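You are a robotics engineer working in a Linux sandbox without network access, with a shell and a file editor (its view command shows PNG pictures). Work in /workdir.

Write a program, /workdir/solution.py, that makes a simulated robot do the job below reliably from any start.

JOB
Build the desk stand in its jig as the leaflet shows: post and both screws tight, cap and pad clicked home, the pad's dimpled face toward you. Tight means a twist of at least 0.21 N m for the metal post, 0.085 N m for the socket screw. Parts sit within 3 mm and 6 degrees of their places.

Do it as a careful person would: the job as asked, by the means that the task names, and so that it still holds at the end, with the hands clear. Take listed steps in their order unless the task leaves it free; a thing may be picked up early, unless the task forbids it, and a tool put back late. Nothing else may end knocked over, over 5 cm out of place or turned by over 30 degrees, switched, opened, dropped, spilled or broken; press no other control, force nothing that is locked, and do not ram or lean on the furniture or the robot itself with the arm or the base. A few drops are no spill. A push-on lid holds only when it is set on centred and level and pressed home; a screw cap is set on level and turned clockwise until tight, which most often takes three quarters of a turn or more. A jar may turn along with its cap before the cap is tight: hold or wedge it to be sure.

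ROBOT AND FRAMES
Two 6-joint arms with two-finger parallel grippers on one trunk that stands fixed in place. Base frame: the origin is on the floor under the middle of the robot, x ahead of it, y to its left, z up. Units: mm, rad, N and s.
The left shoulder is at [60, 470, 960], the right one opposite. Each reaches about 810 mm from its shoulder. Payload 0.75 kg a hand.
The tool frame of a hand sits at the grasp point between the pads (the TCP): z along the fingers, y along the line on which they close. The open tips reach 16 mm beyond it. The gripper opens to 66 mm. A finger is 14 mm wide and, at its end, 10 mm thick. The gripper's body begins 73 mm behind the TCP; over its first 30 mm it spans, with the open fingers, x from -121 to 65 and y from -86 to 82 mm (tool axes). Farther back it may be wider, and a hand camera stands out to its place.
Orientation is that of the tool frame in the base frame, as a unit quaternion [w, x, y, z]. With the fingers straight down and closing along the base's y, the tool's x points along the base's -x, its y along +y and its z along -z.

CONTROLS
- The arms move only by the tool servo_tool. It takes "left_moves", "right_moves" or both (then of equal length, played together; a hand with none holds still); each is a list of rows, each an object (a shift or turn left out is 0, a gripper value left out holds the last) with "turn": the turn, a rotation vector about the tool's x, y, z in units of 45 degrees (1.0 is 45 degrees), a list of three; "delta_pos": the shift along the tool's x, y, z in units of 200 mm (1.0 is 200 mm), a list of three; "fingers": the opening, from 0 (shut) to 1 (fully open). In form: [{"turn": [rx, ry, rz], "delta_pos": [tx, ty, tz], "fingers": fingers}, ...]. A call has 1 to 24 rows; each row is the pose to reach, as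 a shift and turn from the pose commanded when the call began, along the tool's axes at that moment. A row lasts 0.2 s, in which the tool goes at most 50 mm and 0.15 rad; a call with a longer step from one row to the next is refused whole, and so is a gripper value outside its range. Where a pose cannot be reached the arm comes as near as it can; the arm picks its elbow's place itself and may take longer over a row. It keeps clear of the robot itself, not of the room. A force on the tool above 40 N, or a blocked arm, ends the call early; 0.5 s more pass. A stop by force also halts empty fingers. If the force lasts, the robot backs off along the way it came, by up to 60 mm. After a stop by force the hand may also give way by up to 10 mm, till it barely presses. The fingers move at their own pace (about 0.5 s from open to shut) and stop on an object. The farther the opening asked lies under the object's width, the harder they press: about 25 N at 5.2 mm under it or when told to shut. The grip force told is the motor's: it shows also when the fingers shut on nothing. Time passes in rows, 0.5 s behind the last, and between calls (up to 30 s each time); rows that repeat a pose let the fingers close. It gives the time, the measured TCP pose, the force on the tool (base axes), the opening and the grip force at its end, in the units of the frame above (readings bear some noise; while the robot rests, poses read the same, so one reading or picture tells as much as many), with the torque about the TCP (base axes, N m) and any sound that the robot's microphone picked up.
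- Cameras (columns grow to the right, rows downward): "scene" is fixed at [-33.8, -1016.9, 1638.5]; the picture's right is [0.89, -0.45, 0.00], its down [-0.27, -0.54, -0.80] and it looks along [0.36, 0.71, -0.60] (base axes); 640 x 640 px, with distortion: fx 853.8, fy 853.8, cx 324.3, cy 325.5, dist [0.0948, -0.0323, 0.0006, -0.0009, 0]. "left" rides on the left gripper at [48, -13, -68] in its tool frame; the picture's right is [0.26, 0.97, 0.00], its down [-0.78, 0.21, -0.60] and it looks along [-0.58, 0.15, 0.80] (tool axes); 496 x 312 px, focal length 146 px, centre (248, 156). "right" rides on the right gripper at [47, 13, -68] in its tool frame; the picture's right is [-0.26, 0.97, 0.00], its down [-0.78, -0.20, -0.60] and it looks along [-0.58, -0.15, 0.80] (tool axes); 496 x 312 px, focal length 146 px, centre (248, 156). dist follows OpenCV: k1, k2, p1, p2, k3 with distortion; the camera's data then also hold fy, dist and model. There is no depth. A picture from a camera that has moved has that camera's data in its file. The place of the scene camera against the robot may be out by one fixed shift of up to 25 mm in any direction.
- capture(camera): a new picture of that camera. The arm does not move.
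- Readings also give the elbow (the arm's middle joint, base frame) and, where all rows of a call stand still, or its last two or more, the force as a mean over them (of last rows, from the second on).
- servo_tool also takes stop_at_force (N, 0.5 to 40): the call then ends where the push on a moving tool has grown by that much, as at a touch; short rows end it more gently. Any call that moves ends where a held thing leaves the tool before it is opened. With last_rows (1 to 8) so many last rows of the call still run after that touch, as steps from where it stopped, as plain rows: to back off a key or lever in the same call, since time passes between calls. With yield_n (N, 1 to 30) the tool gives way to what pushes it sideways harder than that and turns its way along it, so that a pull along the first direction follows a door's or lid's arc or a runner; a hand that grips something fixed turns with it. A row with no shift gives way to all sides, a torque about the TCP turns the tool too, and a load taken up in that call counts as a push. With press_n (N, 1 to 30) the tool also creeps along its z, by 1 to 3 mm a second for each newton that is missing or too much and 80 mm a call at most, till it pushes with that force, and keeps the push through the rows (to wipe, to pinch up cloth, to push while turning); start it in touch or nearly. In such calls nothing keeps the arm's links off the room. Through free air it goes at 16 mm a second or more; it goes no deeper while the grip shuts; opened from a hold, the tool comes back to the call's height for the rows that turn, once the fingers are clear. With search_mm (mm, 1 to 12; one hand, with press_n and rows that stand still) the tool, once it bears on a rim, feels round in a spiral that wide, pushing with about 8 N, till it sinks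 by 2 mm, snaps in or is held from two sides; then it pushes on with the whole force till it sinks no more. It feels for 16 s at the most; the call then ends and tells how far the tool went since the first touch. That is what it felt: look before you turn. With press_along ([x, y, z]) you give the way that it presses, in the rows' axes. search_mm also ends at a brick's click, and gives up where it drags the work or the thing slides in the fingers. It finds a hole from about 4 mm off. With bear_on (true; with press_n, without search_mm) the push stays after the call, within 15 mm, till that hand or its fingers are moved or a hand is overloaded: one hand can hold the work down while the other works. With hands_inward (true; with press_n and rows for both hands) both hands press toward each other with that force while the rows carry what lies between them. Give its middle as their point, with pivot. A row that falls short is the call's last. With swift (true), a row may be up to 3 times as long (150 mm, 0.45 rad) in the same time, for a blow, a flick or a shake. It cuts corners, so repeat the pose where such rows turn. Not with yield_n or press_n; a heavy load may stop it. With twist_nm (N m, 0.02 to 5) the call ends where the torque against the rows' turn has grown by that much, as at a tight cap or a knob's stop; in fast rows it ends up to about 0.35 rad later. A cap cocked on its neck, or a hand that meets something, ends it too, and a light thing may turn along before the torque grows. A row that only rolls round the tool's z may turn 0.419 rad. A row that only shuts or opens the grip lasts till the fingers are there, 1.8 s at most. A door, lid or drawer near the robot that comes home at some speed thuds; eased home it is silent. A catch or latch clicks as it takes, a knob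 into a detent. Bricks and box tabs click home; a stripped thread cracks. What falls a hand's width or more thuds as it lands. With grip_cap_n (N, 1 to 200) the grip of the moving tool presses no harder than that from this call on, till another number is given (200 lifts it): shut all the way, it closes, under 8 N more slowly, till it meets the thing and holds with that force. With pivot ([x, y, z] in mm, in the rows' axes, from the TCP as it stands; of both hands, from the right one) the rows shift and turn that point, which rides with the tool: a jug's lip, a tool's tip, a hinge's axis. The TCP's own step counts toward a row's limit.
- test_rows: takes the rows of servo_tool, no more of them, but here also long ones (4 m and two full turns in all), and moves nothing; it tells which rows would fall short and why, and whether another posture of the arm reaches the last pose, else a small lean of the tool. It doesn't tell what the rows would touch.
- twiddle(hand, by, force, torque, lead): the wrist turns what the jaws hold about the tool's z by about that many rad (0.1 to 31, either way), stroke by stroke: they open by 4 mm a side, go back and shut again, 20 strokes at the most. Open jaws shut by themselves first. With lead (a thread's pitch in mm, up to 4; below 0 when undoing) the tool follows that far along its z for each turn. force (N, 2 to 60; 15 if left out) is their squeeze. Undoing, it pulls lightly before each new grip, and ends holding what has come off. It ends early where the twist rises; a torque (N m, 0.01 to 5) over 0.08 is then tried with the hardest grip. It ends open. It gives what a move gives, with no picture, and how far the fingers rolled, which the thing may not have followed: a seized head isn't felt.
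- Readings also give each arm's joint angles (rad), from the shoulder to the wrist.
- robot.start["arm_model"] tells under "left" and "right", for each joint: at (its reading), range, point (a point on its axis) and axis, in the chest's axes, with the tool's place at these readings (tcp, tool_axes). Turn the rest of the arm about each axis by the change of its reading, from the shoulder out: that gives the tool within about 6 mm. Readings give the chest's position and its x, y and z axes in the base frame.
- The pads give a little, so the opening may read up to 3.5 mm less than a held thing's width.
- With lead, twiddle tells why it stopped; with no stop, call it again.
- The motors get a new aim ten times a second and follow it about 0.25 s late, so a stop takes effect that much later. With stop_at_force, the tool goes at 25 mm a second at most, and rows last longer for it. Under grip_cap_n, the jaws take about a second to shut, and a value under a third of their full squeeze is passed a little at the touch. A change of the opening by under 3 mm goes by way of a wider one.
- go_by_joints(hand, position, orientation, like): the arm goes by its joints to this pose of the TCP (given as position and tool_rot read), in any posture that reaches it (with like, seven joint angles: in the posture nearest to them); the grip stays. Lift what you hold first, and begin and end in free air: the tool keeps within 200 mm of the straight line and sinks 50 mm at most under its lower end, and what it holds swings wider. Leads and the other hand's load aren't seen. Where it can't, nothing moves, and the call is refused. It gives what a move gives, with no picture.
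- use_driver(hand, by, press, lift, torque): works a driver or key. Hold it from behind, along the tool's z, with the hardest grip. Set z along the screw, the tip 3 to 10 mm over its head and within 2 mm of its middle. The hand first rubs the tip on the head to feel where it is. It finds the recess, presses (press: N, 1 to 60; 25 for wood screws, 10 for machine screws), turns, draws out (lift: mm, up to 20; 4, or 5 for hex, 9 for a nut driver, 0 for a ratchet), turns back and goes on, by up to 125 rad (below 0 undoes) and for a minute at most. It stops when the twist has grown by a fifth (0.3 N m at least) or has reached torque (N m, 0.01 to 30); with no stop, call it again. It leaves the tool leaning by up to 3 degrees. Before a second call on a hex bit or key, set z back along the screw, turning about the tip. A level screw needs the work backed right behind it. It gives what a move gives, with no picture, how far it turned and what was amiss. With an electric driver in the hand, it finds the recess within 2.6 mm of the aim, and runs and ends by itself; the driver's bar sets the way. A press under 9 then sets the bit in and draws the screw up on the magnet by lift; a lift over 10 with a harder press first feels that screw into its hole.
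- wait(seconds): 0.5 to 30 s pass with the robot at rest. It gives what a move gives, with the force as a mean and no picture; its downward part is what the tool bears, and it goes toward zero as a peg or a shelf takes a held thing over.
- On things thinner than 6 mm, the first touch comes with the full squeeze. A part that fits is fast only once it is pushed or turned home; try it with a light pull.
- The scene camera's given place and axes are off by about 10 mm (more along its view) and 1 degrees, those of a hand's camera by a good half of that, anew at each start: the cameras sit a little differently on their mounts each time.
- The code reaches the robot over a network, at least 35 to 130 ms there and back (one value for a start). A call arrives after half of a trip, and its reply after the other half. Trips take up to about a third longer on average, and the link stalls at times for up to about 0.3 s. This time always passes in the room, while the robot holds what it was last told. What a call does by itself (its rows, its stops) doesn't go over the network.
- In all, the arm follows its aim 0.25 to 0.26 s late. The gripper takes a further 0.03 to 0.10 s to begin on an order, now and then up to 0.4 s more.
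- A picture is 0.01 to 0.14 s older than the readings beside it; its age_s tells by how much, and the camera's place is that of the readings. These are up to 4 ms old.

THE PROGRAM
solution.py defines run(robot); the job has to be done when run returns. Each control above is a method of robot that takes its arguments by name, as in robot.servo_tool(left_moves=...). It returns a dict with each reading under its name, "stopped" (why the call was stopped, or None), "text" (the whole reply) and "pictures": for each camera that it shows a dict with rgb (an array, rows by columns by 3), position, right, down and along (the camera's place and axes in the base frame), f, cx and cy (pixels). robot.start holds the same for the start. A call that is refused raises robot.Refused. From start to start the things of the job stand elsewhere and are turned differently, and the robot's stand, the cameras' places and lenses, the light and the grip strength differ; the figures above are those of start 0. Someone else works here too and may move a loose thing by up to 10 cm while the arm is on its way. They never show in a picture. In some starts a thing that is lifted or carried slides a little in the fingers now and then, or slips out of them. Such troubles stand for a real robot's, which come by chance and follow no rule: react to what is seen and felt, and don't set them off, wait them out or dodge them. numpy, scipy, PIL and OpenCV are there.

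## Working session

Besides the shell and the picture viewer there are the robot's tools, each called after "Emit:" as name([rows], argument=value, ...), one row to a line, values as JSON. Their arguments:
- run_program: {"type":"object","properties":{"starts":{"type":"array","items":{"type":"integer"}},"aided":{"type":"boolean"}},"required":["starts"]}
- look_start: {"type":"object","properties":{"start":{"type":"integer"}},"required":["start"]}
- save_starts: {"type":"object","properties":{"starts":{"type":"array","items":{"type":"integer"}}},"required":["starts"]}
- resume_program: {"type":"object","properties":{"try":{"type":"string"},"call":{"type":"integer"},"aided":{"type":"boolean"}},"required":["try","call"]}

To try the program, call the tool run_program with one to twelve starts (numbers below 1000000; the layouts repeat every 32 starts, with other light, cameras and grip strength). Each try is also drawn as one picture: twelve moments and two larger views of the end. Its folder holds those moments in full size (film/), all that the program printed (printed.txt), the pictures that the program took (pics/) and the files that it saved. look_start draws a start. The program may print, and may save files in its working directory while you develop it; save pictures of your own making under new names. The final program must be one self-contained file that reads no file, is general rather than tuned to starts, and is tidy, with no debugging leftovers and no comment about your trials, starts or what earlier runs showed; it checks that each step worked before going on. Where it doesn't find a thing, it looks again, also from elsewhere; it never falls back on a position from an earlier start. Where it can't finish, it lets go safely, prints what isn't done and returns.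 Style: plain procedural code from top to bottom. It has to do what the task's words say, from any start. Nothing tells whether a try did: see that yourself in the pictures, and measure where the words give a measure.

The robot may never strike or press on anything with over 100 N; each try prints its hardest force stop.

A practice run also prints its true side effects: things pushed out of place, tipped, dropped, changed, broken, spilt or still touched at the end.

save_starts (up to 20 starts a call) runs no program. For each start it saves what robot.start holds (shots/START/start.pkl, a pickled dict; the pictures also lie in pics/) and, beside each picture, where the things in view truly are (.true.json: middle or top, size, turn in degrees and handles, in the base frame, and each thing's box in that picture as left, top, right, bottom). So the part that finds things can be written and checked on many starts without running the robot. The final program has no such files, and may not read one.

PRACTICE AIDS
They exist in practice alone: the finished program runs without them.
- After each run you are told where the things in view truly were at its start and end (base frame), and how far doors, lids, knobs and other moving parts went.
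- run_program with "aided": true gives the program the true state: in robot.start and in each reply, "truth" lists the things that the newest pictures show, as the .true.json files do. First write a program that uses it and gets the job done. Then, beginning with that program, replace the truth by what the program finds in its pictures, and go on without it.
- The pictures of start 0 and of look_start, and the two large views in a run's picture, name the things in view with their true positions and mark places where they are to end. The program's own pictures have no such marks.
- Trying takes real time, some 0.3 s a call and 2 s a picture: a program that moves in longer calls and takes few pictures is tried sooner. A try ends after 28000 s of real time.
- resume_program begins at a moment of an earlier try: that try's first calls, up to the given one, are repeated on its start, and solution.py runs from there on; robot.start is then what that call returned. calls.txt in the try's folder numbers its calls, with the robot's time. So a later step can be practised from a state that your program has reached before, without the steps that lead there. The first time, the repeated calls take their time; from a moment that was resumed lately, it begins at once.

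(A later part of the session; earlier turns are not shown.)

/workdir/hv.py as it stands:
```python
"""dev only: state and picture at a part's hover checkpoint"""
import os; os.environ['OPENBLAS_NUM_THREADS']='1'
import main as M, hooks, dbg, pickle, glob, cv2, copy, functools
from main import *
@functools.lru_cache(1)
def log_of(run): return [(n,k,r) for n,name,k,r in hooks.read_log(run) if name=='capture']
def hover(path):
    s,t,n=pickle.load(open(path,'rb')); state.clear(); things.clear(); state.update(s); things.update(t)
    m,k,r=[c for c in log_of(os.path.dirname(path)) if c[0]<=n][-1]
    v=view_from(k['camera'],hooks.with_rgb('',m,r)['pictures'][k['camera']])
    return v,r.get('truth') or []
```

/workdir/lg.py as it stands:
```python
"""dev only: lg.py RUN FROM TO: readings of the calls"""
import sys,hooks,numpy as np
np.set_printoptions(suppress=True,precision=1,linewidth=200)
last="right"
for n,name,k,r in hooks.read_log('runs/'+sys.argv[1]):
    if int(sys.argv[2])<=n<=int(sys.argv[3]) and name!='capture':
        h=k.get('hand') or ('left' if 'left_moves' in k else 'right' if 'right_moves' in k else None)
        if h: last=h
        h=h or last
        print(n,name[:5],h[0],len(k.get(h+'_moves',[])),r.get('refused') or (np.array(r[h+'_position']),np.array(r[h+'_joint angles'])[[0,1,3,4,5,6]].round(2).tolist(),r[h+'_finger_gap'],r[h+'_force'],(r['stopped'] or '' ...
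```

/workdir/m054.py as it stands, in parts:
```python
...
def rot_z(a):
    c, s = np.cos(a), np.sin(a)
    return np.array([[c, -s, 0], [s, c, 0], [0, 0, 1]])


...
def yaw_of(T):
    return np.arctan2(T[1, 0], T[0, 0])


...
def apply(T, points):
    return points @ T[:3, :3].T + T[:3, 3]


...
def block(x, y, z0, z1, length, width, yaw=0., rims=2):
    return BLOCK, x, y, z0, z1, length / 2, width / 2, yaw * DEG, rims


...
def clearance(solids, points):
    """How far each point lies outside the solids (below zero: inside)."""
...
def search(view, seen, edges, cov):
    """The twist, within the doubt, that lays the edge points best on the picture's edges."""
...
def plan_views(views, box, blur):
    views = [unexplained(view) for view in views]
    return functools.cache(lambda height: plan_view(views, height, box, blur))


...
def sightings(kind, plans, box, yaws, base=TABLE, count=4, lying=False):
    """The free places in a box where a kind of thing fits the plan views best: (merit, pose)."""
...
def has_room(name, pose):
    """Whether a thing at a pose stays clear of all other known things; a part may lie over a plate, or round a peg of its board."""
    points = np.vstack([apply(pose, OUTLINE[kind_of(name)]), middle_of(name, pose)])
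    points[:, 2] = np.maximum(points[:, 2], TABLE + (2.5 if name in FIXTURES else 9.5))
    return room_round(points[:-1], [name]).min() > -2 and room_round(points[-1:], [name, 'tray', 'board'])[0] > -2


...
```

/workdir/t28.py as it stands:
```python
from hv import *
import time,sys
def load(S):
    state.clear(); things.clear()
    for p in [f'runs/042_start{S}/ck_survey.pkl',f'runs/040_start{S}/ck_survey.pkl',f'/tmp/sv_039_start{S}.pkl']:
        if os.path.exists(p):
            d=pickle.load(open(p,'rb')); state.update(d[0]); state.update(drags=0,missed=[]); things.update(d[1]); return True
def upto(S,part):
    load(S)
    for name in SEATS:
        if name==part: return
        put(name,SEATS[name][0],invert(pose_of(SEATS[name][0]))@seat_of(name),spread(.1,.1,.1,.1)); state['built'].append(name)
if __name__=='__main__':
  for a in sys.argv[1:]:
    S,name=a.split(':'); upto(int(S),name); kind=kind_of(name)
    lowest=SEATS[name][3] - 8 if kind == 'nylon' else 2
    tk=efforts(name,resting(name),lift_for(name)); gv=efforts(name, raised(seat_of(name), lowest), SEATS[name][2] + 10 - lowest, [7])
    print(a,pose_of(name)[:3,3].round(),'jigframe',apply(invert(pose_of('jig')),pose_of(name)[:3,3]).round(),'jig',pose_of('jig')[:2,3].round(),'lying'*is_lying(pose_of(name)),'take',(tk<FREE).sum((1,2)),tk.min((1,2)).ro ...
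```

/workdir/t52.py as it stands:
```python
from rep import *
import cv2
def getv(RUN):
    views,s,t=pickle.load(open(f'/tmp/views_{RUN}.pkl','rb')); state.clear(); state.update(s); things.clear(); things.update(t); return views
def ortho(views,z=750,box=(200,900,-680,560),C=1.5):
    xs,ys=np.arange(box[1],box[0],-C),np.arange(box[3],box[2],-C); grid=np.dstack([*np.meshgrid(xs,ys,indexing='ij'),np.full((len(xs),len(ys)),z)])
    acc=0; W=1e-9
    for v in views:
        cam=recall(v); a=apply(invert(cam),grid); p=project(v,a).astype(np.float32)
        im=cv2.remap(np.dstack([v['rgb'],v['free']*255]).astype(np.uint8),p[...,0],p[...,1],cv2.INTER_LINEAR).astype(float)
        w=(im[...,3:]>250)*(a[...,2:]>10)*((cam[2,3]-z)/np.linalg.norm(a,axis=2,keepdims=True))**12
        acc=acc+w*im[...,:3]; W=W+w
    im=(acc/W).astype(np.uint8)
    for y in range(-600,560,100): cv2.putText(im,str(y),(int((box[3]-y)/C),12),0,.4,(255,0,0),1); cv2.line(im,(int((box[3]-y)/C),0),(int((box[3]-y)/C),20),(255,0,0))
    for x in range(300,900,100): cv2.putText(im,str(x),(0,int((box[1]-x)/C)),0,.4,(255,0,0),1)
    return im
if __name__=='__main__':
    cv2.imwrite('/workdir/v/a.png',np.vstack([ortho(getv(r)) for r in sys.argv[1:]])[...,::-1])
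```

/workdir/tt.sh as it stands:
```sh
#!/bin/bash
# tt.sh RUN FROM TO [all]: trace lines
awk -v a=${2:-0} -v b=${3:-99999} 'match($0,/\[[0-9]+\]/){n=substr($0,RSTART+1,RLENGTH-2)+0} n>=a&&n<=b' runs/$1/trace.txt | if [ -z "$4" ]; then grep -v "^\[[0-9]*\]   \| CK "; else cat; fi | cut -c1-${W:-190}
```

View /workdir/v/a.png

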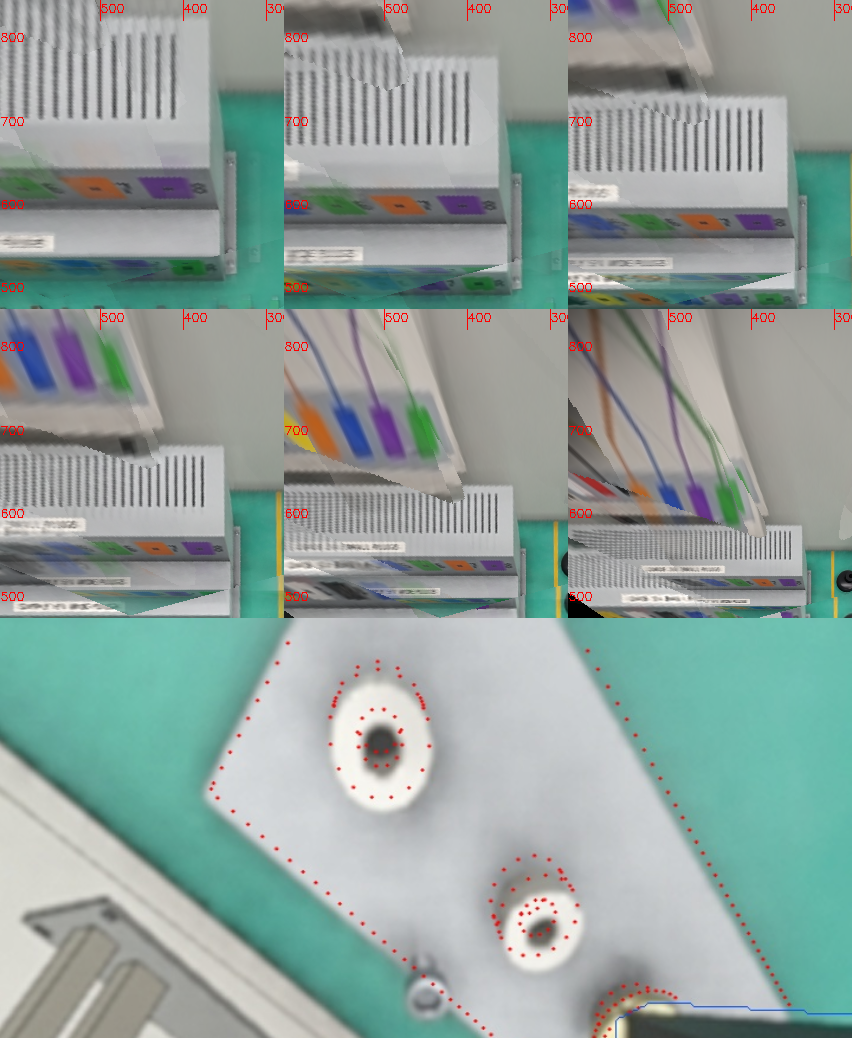

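```bash
cd /workdir; cat > t53.py <<'EOF'
from t52 import *
views=getv('054_start46')
plans = plan_views(views, BENCH, 2)
print(state['leaflet'][:2,3],yaw_of(state['leaflet'])/DEG,has_room('sleeve',at(685,116,750)))
print([(round(float(m),2),p[:2,3].round().tolist()) for m,p in sightings('sleeve',plans,BENCH,[0],count=20)])
import glob,re
F=[];T=[]
for f in sorted(glob.glob('/workdir/runs/0[45][2-9]_start*/trace.txt')):
    for l in open(f):
        m=re.search(r'seen_close screw\d (True|False) \[(.*?)\] ([-\d ]+)',l)
        if m:
            v=[int(x) for x in m[3].split()]
            if len(v)>=14: (T if m[1]=='True' else F).append((v[1],max(v[2:14]),v[-1],'LYING' in l,f[14:25],l[:6],m[2]))
print('false: standing',sorted([x[0] for x in F])[::-1][:40],len(F))
for x in sorted(F)[::-1][:14]: print(x)
print('true standing',sorted([x[0] for x in T if not x[3]])[:30],len(T))
print('true lying',sorted([x[2] for x in T if x[3]])[:30])
EOF
python t53.py; ./tt.sh 054_start17 1330 1643 | cut -c1-190 | head -60
```

```text
[642. -70.] -90.0 False
[(0.34, [466.0, -528.0]), (0.28, [464.0, -542.0]), (0.28, [390.0, -530.0]), (0.24, [464.0, -560.0]), (0.24, [380.0, -356.0]), (0.23, [560.0, -536.0]), (0.23, [628.0, 128.0]), (0.22, [380.0, -540.0]), (0.22, [500.0, -188.0]), (0.22, [378.0, -448.0]), (0.21, [366.0, 208.0]), (0.21, [430.0, -526.0]), (0.21, [358.0, 316.0]), (0.21, [616.0, 118.0]), (0.2, [620.0, 140.0]), (0.2, [346.0, 166.0]), (0.18, [370.0, -528.0]), (0.18, [608.0, 106.0]), (0.18, [380.0, -300.0]), (0.18, [626.0, 108.0])]
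false: standing [74, 70, 37, 36, 35, 35, 35, 34, 34, 34, 33, 33, 33, 33, 33, 33, 33, 32, 32, 31, 31, 30, 30, 29, 29, 29, 29, 28, 28, 25, 24, 23, 19, 18, 17, 17, 17, 16, 16, 16] 110
(74, 31, 70, False, '044_start29', '[1294]', '506. 116. 750.')
(70, 29, 66, False, '044_start29', '[1173]', '506. 116. 750.')
(37, 34, 31, False, '054_start17', '[1470]', '532. -46. 756.')
(36, 19, 35, False, '045_start7/', '[62] s', ' 572. -146.  756.')
(35, 34, 12, False, '054_start17', '[1596]', '542. -50. 758.')
(35, 30, 34, False, '044_start42', '[1978]', ' 521. -202.  750.')
(35, 27, 23, False, '045_start7/', '[1490]', ' 324. -309.  752.')
(34, 31, 33, False, '044_start42', '[1951]', ' 521. -201.  750.')
(34, 21, 35, False, '045_start11', '[917] ', ' 338. -202.  750.')
(34, 20, 28, False, '044_start21', '[61] s', '358.  66. 758.')
(33, 34, 35, False, '045_start10', '[70] s', ' 442. -176.  758.')
(33, 30, 34, False, '044_start42', '[1821]', ' 517. -198.  752.')
(33, 29, 33, False, '044_start42', '[2041]', ' 521. -202.  750.')
(33, 29, 32, False, '044_start42', '[1913]', ' 520. -205.  752.')
true standing [34, 36, 37, 37, 37, 39, 40, 40, 41, 42, 42, 43, 44, 44, 45, 45, 46, 48, 48, 49, 50, 50, 50, 50, 50, 51, 51, 51, 52, 52] 192
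true lying [36, 53, 61, 68]
[1334] grasp cup2 right gap 20.7 F 33.1
[1336] pick cup2   gap 20.7 est[ 545 -125  792] err(1.5 6.3 -0.3) tilt 0
[1340] bring cup2  (1.8 0.5 13.4) gap 20.7 est[ 366 -228  936] err(1.0 6.1 -1.9) tilt 0
[1365] (1.8 0.5 13.4) lined (0.4 0.8 8.8) play (0.2 -0.7 -0.1 0.4 1.4 -0.4)
s6:6.2 s4:4.0 [1369] insert cup2 -0.43753414265052015 (-0.4 -0.1 -1.3) gap 20.7 est[ 364 -228  921] err(-0.4 4.6 -0.9) tilt 4
[1372] shows_seated cup2 True 0.61 lie(-0.0 0.2 -0.1 1.0 1.0 30.7) est[ 364 -228  922] err(0.0 4.6 0.2) tilt 0
[1372] let_go cup2 True  est[ 364 -228  922] err(0.0 4.6 0.2) tilt 0
[1372] centre cup2   est[ 364 -228  922] err(0.0 4.6 0.2) tilt 0
[1377] seen_close screw2 False [304. -32. 758.] 3 -2 15 7 19 24 1 8 24 16 -4 18 16 6 23  
[1395] seen_close screw2 False [342. -49. 760.] 6 -7 -11 -1 0 7 1 -5 1 -9 -6 -3 5 9 -13  
[1401] seen_close screw2 False [367. -47. 760.] 8 -2 -1 6 3 7 33 -2 -9 10 5 12 4 -5 -0  
[1407] seen_close screw2 False [404. -47. 760.] -1 -1 34 9 -16 -1 4 -12 -17 4 -0 -12 -17 15 32  
[1460] seen_close screw2 False [ 426. -293.  760.] 18 13 27 12 -6 21 14 13 22 5 28 26 11 16 10  
[1465] seen_close screw2 False [ 442. -529.  758.] 15 14 22 -1 15 16 1 23 23 -19 17 26 -2 -5 20  
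[1470] seen_close screw2 False [532. -46. 756.] 38 37 22 9 16 6 27 31 25 26 27 34 27 19 31  
[1476] seen_close screw2 False [512.   5. 758.] 22 -2 20 -4 -1 23 3 -3 16 1 -0 14 13 -0 23  
[1480] seen_close screw2 False [488.  69. 758.] 16 16 10 13 3 16 2 24 24 -1 10 25 18 13 24  
[1485] seen_close screw2 False [ 567. -221.  758.] 20 7 14 10 -11 19 -0 -0 18 2 19 20 2 2 30  
[1489] seen_close screw2 False [ 514. -225.  758.] 18 5 26 20 8 19 8 23 24 -3 23 25 5 -5 -14  
[1493] seen_close screw2 False [ 302. -256.  750.] 34 33 12 -7 1 6 9 6 14 4 11 -8 14 17 13  
[1493] !! Trouble: the screw2 is not to be seen
[1498] seen_close screw2 False [304. -32. 758.] 6 5 1 0 7 24 8 3 26 0 4 18 9 -11 26  
[1516] seen_close screw2 False [342. -51. 760.] 4 -3 4 8 -1 6 -1 -7 3 1 -4 3 9 6 4  
[1521] seen_close screw2 False [ 321. -108.  760.] 2 1 16 8 8 11 19 8 5 5 9 18 3 6 11  
[1526] seen_close screw2 False [356. -47. 760.] -1 1 -0 -8 -3 -0 -1 -10 0 3 2 7 -18 4 -2  
[1578] seen_close screw2 False [ 426. -293.  760.] 18 16 27 27 8 17 15 4 16 2 9 27 18 10 22  
[1585] seen_close screw2 False [513.   5. 758.] 23 -3 18 -5 8 23 6 -3 13 7 3 13 -1 9 22  
[1591] seen_close screw2 False [ 514. -225.  758.] 19 17 22 14 11 19 1 22 25 1 17 25 11 1 30  
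[1596] seen_close screw2 False [542. -50. 758.] 24 35 16 4 15 5 20 24 23 24 31 34 25 20 12  
[1601] seen_close screw2 False [ 444. -524.  756.] 16 16 21 21 16 16 1 21 22 -19 17 21 12 10 0  
[1606] seen_close screw2 False [488.  69. 758.] 2 2 17 14 -15 2 -7 21 24 4 -11 25 25 13 25  
[1610] seen_close screw2 False [553.  77. 758.] 6 -8 16 19 0 1 14 5 7 -3 17 12 -1 -5 7  
[1616] seen_close screw2 False [ 306. -281.  760.] 21 -4 22 15 7 20 -6 15 29 5 16 21 0 15 26  
[1616] !! Trouble: the screw2 is not to be seen
[1624] seen_close screw2 False [304. -32. 758.] 14 14 17 5 21 24 8 9 25 15 -1 19 9 -8 26  
[1641] seen_close screw2 False [304. -42. 758.] 9 9 1 0 8 23 20 7 -7 -3 -12 -4 -4 14 20  
[1643] !! ENOUGH time
```

```bash
cd /workdir; ./tt.sh 054_start95 680 904 | cut -c1-190 | head -50; echo; ./tt.sh 054_start53 690 1075 | cut -c1-210 | head -90
```

```text
[680] shows_seated nylon1 True 0.62 lie(0.1 0.0 0.5 0.4 -0.3 -14.6) est[367 -42 887] err(0.7 3.7 -0.6) tilt 1
[681] shows_seated nylon1 True 0.62 lie(0.1 -0.1 0.3 0.4 -0.3 -15.2) est[367 -42 887] err(0.7 3.6 -0.8) tilt 1
[681] let_go nylon1 True  est[367 -42 887] err(0.7 3.6 -0.8) tilt 1
[681] centre collar   est[366   8 875] err(0.4 3.2 -1.2) tilt 1 yaw -89/-89
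[681] PLAN arm right cost 2.7 tilt 12 w 17.5  
[687] approach arm True 0.44 est[ 418 -232  750] err(0.3 3.9 0.1) tilt 0 yaw -91/-92
[693] grasp arm right gap 16.9 F 24.8
[695] pick arm   gap 16.9 est[ 418 -231  778] err(0.6 3.5 2.4) tilt 1 yaw -90/-91
[696] order servo_tool RuntimeError('the arm slipped out') None
[696] !! Trouble: the arm slipped out
[696] centre collar   est[366   8 875] err(0.3 3.0 -1.2) tilt 1 yaw -89/-89
[704] seen_close arm False [ 418. -232.  750.] 2 2  
[720] seen_close arm False [ 416. -248.  754.] 12 11  
[725] seen_close arm False [ 396. -236.  750.] 14 12  
[731] seen_close arm False [ 398. -264.  762.] 12 10  
[785] seen_close arm False [ 306. -504.  754.] 18 18  
[789] seen_close arm False [ 302. -586.  750.] 17 17  
[795] seen_close arm False [244. 142. 750.] 19 16  
[801] seen_close arm False [242.   0. 750.] 13 11  
[807] seen_close arm False [244.  90. 750.] 17 8  
[807] !! Trouble: the arm is not to be seen
[807] centre collar   est[365   7 876] err(-0.2 2.9 -0.2) tilt 1 yaw -89/-89
[812] seen_close arm False [ 420. -229.  927.] 13 11  
[828] seen_close arm False [ 414. -248.  754.] 13 11  
[832] seen_close arm False [ 412. -274.  762.] 11 9  
[838] seen_close arm False [ 398. -266.  768.] 13 11  
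[890] seen_close arm False [ 304. -586.  754.] 19 22  
[894] seen_close arm False [ 306. -504.  754.] 17 17  
[900] seen_close arm False [244. 106. 750.] 20 15  
[904] seen_close arm False [248.  86. 762.] 22 14  
[904] !! ENOUGH time

[708] (1.8 0.2 17.4) lined (1.2 0.5 10.8) play (-0.3 -0.0 0.5 -0.5 0.0 0.1)
s6:5.7 [710] enter cap True (-0.6 0.7 5.2) gap 37.7 est[362  58 901] err(-3.7 2.8 0.4) tilt 1
s4:2.4 s4:0.0 s4:0.5 s4:-0.1 s4:-0.3 s4:-0.4 s4:-0.0 [725] go_by_joints  snap F [-6.0, -10.4, 12.0] gap 37.7 (0.6 4.6 3.1)
s4:0.8 s-13:-0.2 [728] press_home cap True (0.5 5.6 2.5) gap 37.7 est[363  63 899] err(-3.6 2.7 0.7) tilt 1
[728] insert cap  (0.5 5.6 2.5) gap 37.7 est[363  63 899] err(-3.6 2.7 0.7) tilt 1
[731] shows_seated cap True 0.40 lie(-0.2 -0.1 0.0 -0.1 -0.3 -44.8) est[363  57 896] err(-2.3 2.4 -0.7) tilt 0
[731] let_go cap True  est[363  57 896] err(-2.3 2.4 -0.7) tilt 0
[731] PLAN nylon1 left cost 3.7 tilt 12 w 24  
[737] approach nylon1 True 0.52 est[516  94 766] err(-2.2 4.0 0.2) tilt 0
[746] grasp nylon1 left gap 22.8 F 5.4
[748] pick nylon1   gap 22.8 est[517  93 794] err(-1.3 2.5 4.1) tilt 10
[752] bring nylon1  (2.2 1.2 26.7) gap 22.8 est[364   6 912] err(-1.7 2.0 0.7) tilt 4
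[771] (2.2 1.2 26.7) lined (0.9 1.2 23.0) play (0.5 0.6 -0.9 -0.3 -0.5 0.5)
s6:4.4 s3:2.9 [775] insert nylon1 1.6778603378463686 (0.4 0.6 15.8) gap 22.8 est[363   6 901] err(-2.5 0.7 1.3) tilt 3
[778] shows_seated nylon1 True 0.60 lie(-0.1 -0.2 0.3 0.1 -0.6 -44.8) est[362   6 886] err(-1.6 0.9 -2.1) tilt 1
[779] shows_seated nylon1 True 0.60 lie(-0.1 -0.2 0.3 0.2 -0.5 -45.1) est[362   6 886] err(-1.6 0.9 -1.8) tilt 1
[779] let_go nylon1 True  est[362   6 886] err(-1.6 0.9 -1.8) tilt 1
[779] centre collar   est[363  56 875] err(-2.2 1.7 -0.5) tilt 1 yaw -91/-91
[779] PLAN arm right cost 3.5 tilt 0 w 17.5  
[785] approach arm True 0.41 est[ 415 -277  750] err(-1.7 3.0 0.1) tilt 0 yaw 96/96
[794] grasp arm right gap 16.9 F 27.8
[796] pick arm   gap 16.9 est[ 417 -276  778] err(-0.5 2.9 1.5) tilt 1 yaw 97/96
[801] bring arm  (0.7 -0.4 27.9) gap 16.9 est[364   5 916] err(-1.5 1.0 1.9) tilt 2 yaw -90/-90
[832] (0.7 -0.4 27.9) lined (0.4 -1.0 18.8) play (-0.4 0.8 -0.1 0.0 -0.7 -0.1)
s6:3.4 s3:7.1 [836] enter arm True (-0.9 0.3 7.8) gap 16.9 est[362   7 896] err(-2.2 2.1 2.2) tilt 3 yaw -90/-90
s6:3.2 s4:0.3 [840] lower arm True (-0.8 0.7 4.2) gap 16.9 est[362   7 893] err(-3.1 1.5 1.6) tilt 3 yaw -90/-90
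[840] insert arm  (-0.8 0.7 4.2) gap 16.9 est[362   7 893] err(-3.1 1.5 1.6) tilt 3 yaw -90/-90
[843] shows_seated arm True 0.51 lie(0.1 0.1 2.7 0.3 0.6 -0.0) est[362   7 892] err(-2.6 1.1 0.7) tilt 1 yaw -90/-90
[843] let_go arm True  est[362   7 892] err(-2.6 1.1 0.7) tilt 1 yaw -90/-90
[843] PLAN cup1 left cost 5.1 tilt 24 w 22  
[848] approach cup1 True 0.49 est[513   9 766] err(-1.3 2.8 -0.0) tilt 0
[866] grasp cup1 left gap 20.4 F 27.9
[868] pick cup1   gap 20.4 est[513   9 792] err(-1.1 2.9 1.4) tilt 1
[872] bring cup1  (1.0 0.5 12.2) gap 20.4 est[364   7 916] err(-2.1 2.1 0.2) tilt 1
[897] (1.0 0.5 12.2) lined (0.7 1.1 6.5) play (0.2 0.2 -0.2 0.2 -0.5 -0.2)
s6:3.8 s4:0.8 [901] insert cup1 4.68792447136434 (-0.6 -0.4 2.0) gap 20.4 est[363   6 906] err(-2.5 1.0 0.9) tilt 1
[904] shows_seated cup1 True 0.66 lie(0.3 -0.8 -0.0 0.4 -0.7 -13.7) est[360   6 904] err(-1.1 1.0 -1.1) tilt 1
[904] let_go cup1 True  est[360   6 904] err(-1.1 1.0 -1.1) tilt 1
[904] centre cup1   est[360   6 904] err(-1.1 1.0 -1.1) tilt 1
[904] PLAN nylon2 left cost 5.9 tilt 24 w 24  
[908] approach nylon2 True 0.46 est[514  52 766] err(-0.8 2.6 0.0) tilt 0
[911] grasp nylon2 left gap 22.9 F 6.6
[913] pick nylon2   gap 22.9 est[514  52 793] err(-0.0 2.8 1.6) tilt 2
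[917] bring nylon2  (0.4 1.7 29.1) gap 22.9 est[364 -81 933] err(-2.0 0.8 0.0) tilt 2
[939] (0.4 1.7 29.1) lined (0.7 1.1 20.5) play (0.4 0.9 -0.9 0.0 -0.6 -1.0)
s5:2.8 s2:4.8 [943] insert nylon2 0.23919728183823263 (-0.1 0.2 12.9) gap 22.9 est[364 -83 916] err(-2.3 0.0 2.5) tilt 3
[946] shows_seated nylon2 True 0.71 lie(-0.3 -0.0 0.3 0.5 -0.4 -30.1) est[364 -83 904] err(-1.3 0.4 -2.2) tilt 1
[947] shows_seated nylon2 True 0.67 lie(-0.2 -0.1 0.2 0.5 -0.5 -30.3) est[364 -83 904] err(-1.4 0.4 -2.2) tilt 1
[947] let_go nylon2 True  est[364 -83 904] err(-1.4 0.4 -2.2) tilt 1
[952] seen_close screw1 True [334. 153. 750.] 57 57 20 13 12 8 25 21 17 8 9 24 35 22 57  est[335 153 750] err(56.5 19.6 -0.0) tilt 0
[952] find_again screw1   est[335 153 750] err(56.5 19.6 -0.0) tilt 0
[952] PLAN screw1 left cost 2.5 tilt 12 w 9.6  
[956] approach screw1 True 0.62 est[335 153 750] err(57.4 19.7 -0.0) tilt 0
[965] grasp screw1 left gap 8.5 F 27.6
[967] pick screw1   gap 8.5 est[336 152 776] err(57.8 19.1 26.1) tilt 0
[971] bring screw1  (0.1 0.2 14.8) gap 8.5 est[359   7 918] err(81.4 -126.1 168.5) tilt 0
[978] (0.1 0.2 14.8) lined (3.8 3.0 10.1) play (0.2 -0.4 -0.1 0.2 -0.0 -0.6)
s6:2.9 [981] go_by_joints  pop F [-4.6, 6.0, 3.1] gap 8.5 (3.6 2.0 7.2)
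s3:0.8 [982] touch (3.9 1.7 6.4) (3.9 1.8 5.2)
[1007] (3.9 1.8 5.2) lined (0.8 0.9 8.7) play (0.4 -0.5 -0.0 0.7 -0.2 -0.2)
s6:6.5 s2:0.2 s2:0.1 s2:0.2 [1015] enter screw1 True (0.1 -0.3 1.8) gap 8.4 est[359   6 905] err(81.4 -126.6 155.2) tilt 0
s6:0.5 [1018] (0.4 -0.8 1.3) wiggle 3.5: 3.5 (0.5 -3.6 -2.2)
s4:0.2 [1020] feed (1.0 -3.6 -2.4)
[1020] insert screw1  (1.0 -3.6 -2.4) gap 8.5 est[360   3 901] err(82.3 -129.9 151.1) tilt 0
[1023] shows_seated screw1 True 0.48 lie(0.2 -0.1 0.1 0.7 0.3 58.8) est[360   6 904] err(82.4 -126.8 154.0) tilt 0
[1023] let_go screw1 True  est[360   6 904] err(82.4 -126.8 154.0) tilt 0
ahead 1.5 lat -1.6 turned 0.0 [1036] stroke 2.91 gap 9.2 F 28 d(-0.0 -1.3 -1.7) z 913.6 M 0.01 [('arm', [365, 35, 892], 4, -90)]
[1052] !! Trouble: the fingers missed the screw1
[1073] !! Trouble: the fingers missed the screw1
```

```bash
cd /workdir; ./tt.sh 054_start53 1004 1075 all | cut -c1-200 | head -50; python lg.py 054_start53 1034 1053 | cut -c1-170; C='(190,30,310,130)' S=4 N=3 T=sock,brass,collar python mp.py 054_start53:971 1007 1023 1027 1039 1056; grep -h "slipped out\|pop" runs/04[2-5]_start*/trace.txt runs/054_start*/trace.txt | grep -v '!!' | cut -c1-110 | awk '{$1="";print}' | sort | uniq -c | sort -rn | head -50
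```

```text
[1006]   settle 1 (0.2 -0.1 -0.3) trim (-0.6 0.6 0.6) stretch 550
[1007]   look l sleeve:0.22 screw1:0.48 in(5.4 0.1 29.4) lean(-0.4 0.3) (0.8 0.9 8.7)
[1007] (3.9 1.8 5.2) lined (0.8 0.9 8.7) play (0.4 -0.5 -0.0 0.7 -0.2 -0.2)
s6:6.5 s2:0.2 s2:0.1 s2:0.2 [1015] enter screw1 True (0.1 -0.3 1.8) gap 8.4 est[359   6 905] err(81.4 -126.6 155.2) tilt 0
s6:0.5 [1018] (0.4 -0.8 1.3) wiggle 3.5: 3.5 (0.5 -3.6 -2.2)
s4:0.2 [1020] feed (1.0 -3.6 -2.4)
[1020] insert screw1  (1.0 -3.6 -2.4) gap 8.5 est[360   3 901] err(82.3 -129.9 151.1) tilt 0
[1023]   look l 
[1023] shows_seated screw1 True 0.48 lie(0.2 -0.1 0.1 0.7 0.3 58.8) est[360   6 904] err(82.4 -126.8 154.0) tilt 0
[1023] let_go screw1 True  est[360   6 904] err(82.4 -126.8 154.0) tilt 0
[1026]   look r screw1:0.51
[1028]   look r screw1:0.56
[1030]   look r screw1:0.55
[1033]   settle 1 (0.0 -0.2 0.4) trim (-0.7 -0.4 0.9) stretch 579
ahead 1.5 lat -1.6 turned 0.0 [1036] stroke 2.91 gap 9.2 F 28 d(-0.0 -1.3 -1.7) z 913.6 M 0.01 [('arm', [365, 35, 892], 4, -90)]
[1039]   look r arm:0.14 screw1:0.13
[1051]   settle 4 (0.2 -0.4 3.0) trim (-0.9 -1.5 -5.0) stretch 580
[1052] !! Trouble: the fingers missed the screw1
[1056]   look r nylon1:0.22 arm:0.13 cup1:0.11 screw1:0.09
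[1058]   look r arm:0.11 cup1:0.16 screw1:0.13
[1060]   look r arm:0.15 cup1:0.16 screw1:0.11
[1072]   settle 4 (0.4 0.8 3.3) trim (-1.0 -2.1 -5.0) stretch 579
[1073] !! Trouble: the fingers missed the screw1
1034 servo r 2 (array([364.1,   3.7, 929.5]), [1.0, 0.78, 0.8, -0.01, 1.52, -0.56], 9.2, [-3.5, -4.8, 1.9], '')
1035 servo r 20 (array([364. ,   4.6, 928.2]), [1.0, 0.79, 0.79, -0.01, 1.52, 2.2], 9.2, [2.7, 2.8, 5.6], '')
1036 servo r 1 (array([364.5,   4.6, 927.9]), [1.0, 0.79, 0.79, -0.01, 1.52, 2.35], 9.2, [4.4, 4.5, 8.3], '')
1037 servo r 2 (array([364.6,   4.7, 926.7]), [1.0, 0.79, 0.8, -0.01, 1.51, 2.35], 19.9, [4.8, 7.4, 1.0], '')
1038 servo r 9 (array([363.9,   4. , 926. ]), [1.0, 0.79, 0.8, -0.01, 1.52, -0.56], 19.9, [-2.8, -3.8, -1.7], '')
1040 go_by r 0 (array([359.5,   3.9, 943.6]), [1.02, 0.77, 0.78, -0.03, 1.55, -0.53], 19.9, [2.4, 1.9, -2.9], '')
1041 go_by r 0 (array([361.4,   3.6, 933.8]), [1.01, 0.78, 0.79, -0.01, 1.53, -0.56], 19.7, [0.6, 0.3, 6.9], '')
1042 wait r 0 (array([361.8,   3.6, 933.5]), [1.01, 0.78, 0.79, -0.01, 1.53, -0.56], 19.7, [0.1, 0.4, 6.6], '')
1043 go_by r 0 (array([359.5,   3.7, 939.4]), [1.02, 0.77, 0.78, -0.03, 1.55, -0.53], 19.7, [1.8, 2.1, -2.7], '')
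1044 go_by r 0 (array([361.6,   4.8, 933.2]), [1.01, 0.77, 0.8, -0.01, 1.52, -0.56], 19.7, [2.7, 3.7, 11.9], '')
1045 wait r 0 (array([362. ,   4.8, 933.1]), [1.01, 0.77, 0.8, -0.01, 1.52, -0.56], 19.7, [3.9, 4.6, 12.1], '')
1046 go_by r 0 (array([359.8,   3.4, 938.6]), [1.02, 0.76, 0.8, -0.04, 1.53, -0.53], 19.8, [2.9, 6.0, -2.5], '')
1047 go_by r 0 (array([360.7,   4.3, 933.6]), [1.01, 0.76, 0.81, -0.01, 1.51, -0.55], 19.5, [-1.6, -1.9, 10.4], '')
1048 wait r 0 (array([360.9,   4.2, 933.3]), [1.01, 0.77, 0.81, -0.01, 1.51, -0.55], 19.6, [-1.5, -3.0, 8.9], '')
1049 go_by r 0 (array([360.6,   1.9, 936.3]), [1.02, 0.76, 0.81, -0.04, 1.52, -0.53], 19.8, [1.3, 2.6, -3.5], '')
1050 go_by r 0 (array([361.2,   3. , 933.1]), [1.01, 0.76, 0.82, -0.01, 1.51, -0.56], 19.7, [-4.7, -6.0, 9.0], '')
1051 wait r 0 (array([361.8,   3.2, 933.1]), [1.01, 0.76, 0.82, -0.01, 1.51, -0.56], 19.7, [-2.2, -2.1, 10.3], '')
1052 servo r 2 (array([365.8,   1.6, 933.5]), [1.0, 0.76, 0.82, -0.01, 1.5, -0.56], 0.3, [3.1, 3.3, 13.1], '')
1053 servo r 2 (array([368.1,   1.4, 934.3]), [1.0, 0.76, 0.82, -0.01, 1.5, -0.56], 5.9, [3.7, 5.8, 3.4], '')
054_start53 971 [('arm colla', [364, 35, 892], 1, -95), ('brass cup', [361, 6, 908], 1, -104), ('brass cup', [511, -36, 769], 0, -91), ('socket sc', [278, 133, 759], 0, 51)]
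054_start53 1007 [('arm colla', [364, 34, 892], 3, -95), ('brass cup', [361, 5, 907], 1, -103), ('brass cup', [511, -36, 769], 0, -91), ('socket sc', [278, 133, 759], 0, 51)]
054_start53 1023 [('arm colla', [364, 34, 892], 3, -92), ('brass cup', [363, 4, 907], 1, -119), ('brass cup', [511, -36, 769], 0, -91), ('socket sc', [278, 133, 759], 0, 51)]
054_start53 1026 [('arm colla', [364, 34, 892], 3, -92), ('brass cup', [363, 4, 907], 1, -119), ('brass cup', [511, -36, 769], 0, -91), ('socket sc', [278, 133, 759], 0, 51)]
054_start53 1039 [('arm colla', [366, 35, 892], 4, -89), ('brass cup', [367, 5, 907], 1, -103), ('brass cup', [511, -36, 769], 0, -91), ('socket sc', [278, 133, 759], 0, 51)]
054_start53 1056 [('arm colla', [367, 35, 892], 4, -86), ('brass cup', [370, 5, 907], 1, -103), ('brass cup', [511, -36, 769], 0, -91), ('socket sc', [278, 133, 759], 0, 51)]
      3  order servo_tool RuntimeError('the nylon1 slipped out') None
      3  order servo_tool RuntimeError('the foot slipped out') None
      2  order servo_tool RuntimeError('the weight2 slipped out') None
      2  order servo_tool RuntimeError('the weight1 slipped out') None
      2  order servo_tool RuntimeError('the dome slipped out') None
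      2  order servo_tool RuntimeError('the arm slipped out') None
      1  wait pop F [0.8, 2.1, 2.7] gap 16.6 (-1.8 0.1 20.4)
      1  wait pop F [0.2, 2.2, 1.9] gap 16.7 (-2.5 0.4 18.7)
      1  wait pop F [-4.4, -5.6, 3.0] gap 9.1 (-5.9 0.3 4.3)
      1  wait pop F [-2.5, -1.3, 0.4] gap 17.1 (-0.3 -0.1 13.6)
      1  wait pop F [-0.2, -2.2, 3.6] gap 16.9 (0.2 0.3 16.1)
      1  servo_tool pop F [3.5, 2.9, 5.8] gap 8.8
      1  servo_tool pop F [3.2, 3.1, 6.4] gap 8.6
      1  servo_tool pop F [2.8, 2.0, 5.3] gap 8.6
      1  servo_tool pop F [2.5, 1.0, 5.7] gap 8.8
      1  servo_tool pop F [2.4, 1.1, 5.7] gap 8.9
      1  servo_tool pop F [2.3, 3.2, 5.2] gap 9.0
      1  servo_tool pop F [2.3, 1.0, 9.7] gap 7.8
      1  servo_tool pop F [2.2, 2.2, 5.4] gap 8.4
      1  servo_tool pop F [2.0, 1.5, 4.5] gap 9.1
      1  servo_tool pop F [1.8, 2.9, 3.2] gap 23.2
      1  servo_tool pop F [1.7, 2.4, 3.7] gap 7.7
      1  servo_tool pop F [1.7, 2.1, 6.1] gap 8.9
      1  servo_tool pop F [1.7, 0.7, 5.8] gap 8.8
      1  servo_tool pop F [1.7, 0.4, 5.9] gap 8.4
      1  servo_tool pop F [1.7, 0.2, 5.6] gap 8.2
      1  servo_tool pop F [1.5, 2.7, 4.6] gap 20.7
      1  servo_tool pop F [1.3, 1.6, 5.8] gap 8.4
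      1  servo_tool pop F [1.2, 0.3, -0.2] gap 8.8
      1  servo_tool pop F [1.1, 1.2, 4.6] gap 8.9
      1  servo_tool pop F [1.1, 0.8, 4.5] gap 8.8
      1  servo_tool pop F [0.8, 0.4, 5.2] gap 8.2
      1  servo_tool pop F [0.7, 1.2, 4.9] gap 8.8
      1  servo_tool pop F [0.7, 0.5, 3.8] gap 8.9
      1  servo_tool pop F [0.7, 0.0, 3.9] gap 8.6
      1  servo_tool pop F [0.6, 0.0, 5.2] gap 8.8
      1  servo_tool pop F [0.5, 0.8, 4.9] gap 8.7
      1  servo_tool pop F [0.5, 0.5, 2.5] gap 8.5
      1  servo_tool pop F [0.4, 1.4, -0.9] gap 8.8
      1  servo_tool pop F [0.4, 0.1, 3.7] gap 9.2
      1  servo_tool pop F [0.4, 0.0, 5.8] gap 8.8
      1  servo_tool pop F [0.4, -0.9, -2.5] gap 8.7
      1  servo_tool pop F [0.1, 0.5, 4.7] gap 8.4
      1  servo_tool pop F [0.1, 0.0, 3.7] gap 8.7
      1  servo_tool pop F [0.0, -0.5, 2.4] gap 15.8
      1  servo_tool pop F [-8.2, -6.9, 1.3] gap 8.8
      1  servo_tool pop F [-7.8, -8.9, 0.6] gap 8.7
      1  servo_tool pop F [-7.5, -6.7, 1.3] gap 8.4
      1  servo_tool pop F [-6.9, -6.4, 3.3] gap 8.8
      1  servo_tool pop F [-5.4, -5.4, 12.5] gap 53.1
```

View /workdir/v/a.png

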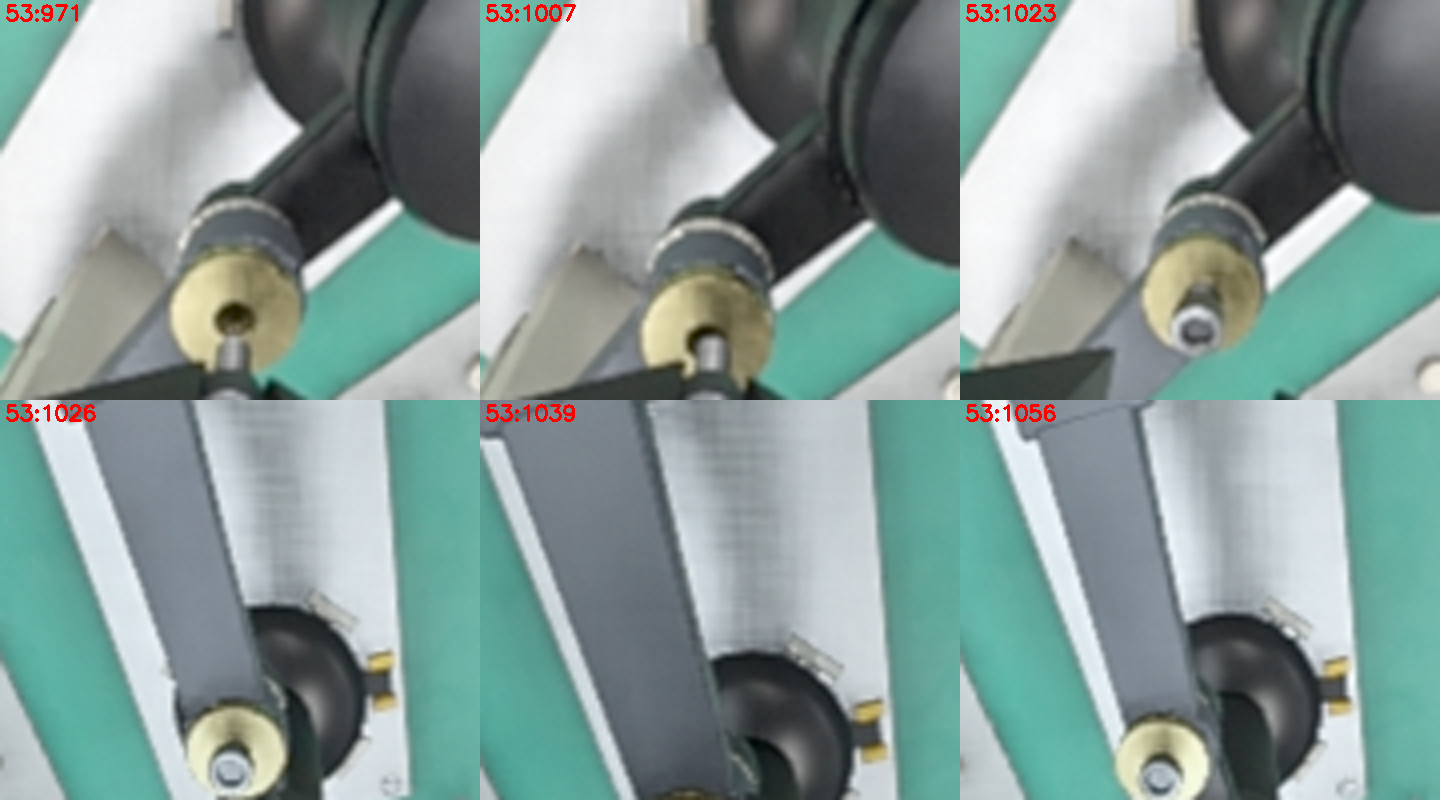

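```bash
cd /workdir; cat > t54.py <<'EOF'
from t28 import *
import glob
def find2(mat,deep=24):
    cells, found = np.dstack(np.mgrid[-125:126, -125:126, :1][..., 0]) * CELL, []
    for yaw in np.arange(-105, -74) * DEG:
        local = cells @ rot_z(yaw)
        away = clearance([block(0, deep/2, -1, 1, 420, deep)], local)
        inside, rim = away < 0, (away > 0) & (away < 12) & (local[..., 1] < deep)
        merit = cv2.filter2D(mat, -1, rim / rim.sum() - inside / inside.sum())
        i, j = np.unravel_index(merit.argmax(), merit.shape)
        found.append((merit[i, j], at(BENCH[0] + i * CELL, BENCH[2] + j * CELL, TABLE, yaw)))
    return max(found, key=lambda best: best[0])[1]
ims=[]; seen=set()
for p in sorted(glob.glob('runs/054_*/ck_survey.pkl')+glob.glob('runs/04[45]_*/ck_survey.pkl'),reverse=True):
    S=int(p.split('start')[1].split('/')[0])
    if S%32 in seen: continue
    seen.add(S%32)
    s,t=pickle.load(open(p,'rb'))[:2]; mat=s['mat']; L=find2(mat); J=t['jig']['pose'][:2,3]
    im=cv2.cvtColor((mat*255).astype(np.uint8),cv2.COLOR_GRAY2BGR)
    for P,c in ((s['leaflet'],(0,0,255)),(L,(0,200,0))):
        q=(apply(P,np.array([(-210,60,0),(-210,0,0),(210,0,0),(210,60,0.)]))[:,:2]-BENCH[::2])/CELL
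        cv2.polylines(im,[q[:,::-1].round().astype(np.int32)],False,c,1)
    im=np.ascontiguousarray(im[130:,60:440][::-1,::-1]); cv2.putText(im,str(S),(5,20),0,.6,(255,0,0),2); ims.append(im)
    print(S,(s['leaflet'][:2,3]-J).round(),(L[:2,3]-J).round(),round(yaw_of(L)/DEG),end=' | ')
ims+=[0*ims[0]]*(-len(ims)%4)
cv2.imwrite('v/a.png',np.vstack([np.hstack(ims[i:i+4]) for i in range(0,len(ims),4)]))
EOF
python t54.py
```

```text
95 [230. -63.] [234. -63.] -90 | 74 [219. -61.] [227. -61.] -90 | 53 [231. -26.] [237. -28.] -89 | 46 [228. -32.] [ 236. -120.] -90 | 26 [228. -75.] [234. -77.] -88 | 23 [230. -72.] [236. -74.] -89 | 20 [221. -84.] [231. -80.] -90 | 17 [236. -56.] [242. -56.] -90 | 16 [227. -48.] [233. -48.] -91 | 9 [234. -58.] [240. -54.] -90 | 7 [217. -48.] [221. -48.] -94 | 6 [210. -71.] [216. -71.] -85 | 4 [229. -63.] [233. -61.] -90 | 30 [224. -26.] [230. -24.] -90 | 3 [233. -67.] [239. -67.] -90 | 11 [228. -65.] [232. -67.] -90 | 0 [218. -84.] [226. -84.] -90 | 8 [226. -75.] [232. -75.] -87 | 5 [209. -62.] [215. -62.] -90 | 29 [ 231. -111.] [ 237. -111.] -90 | 25 [233. -54.] [237. -56.] -90 | 2 [224. -81.] [232. -81.] -89 | 15 [227. -65.] [233. -65.] -91 | 
```

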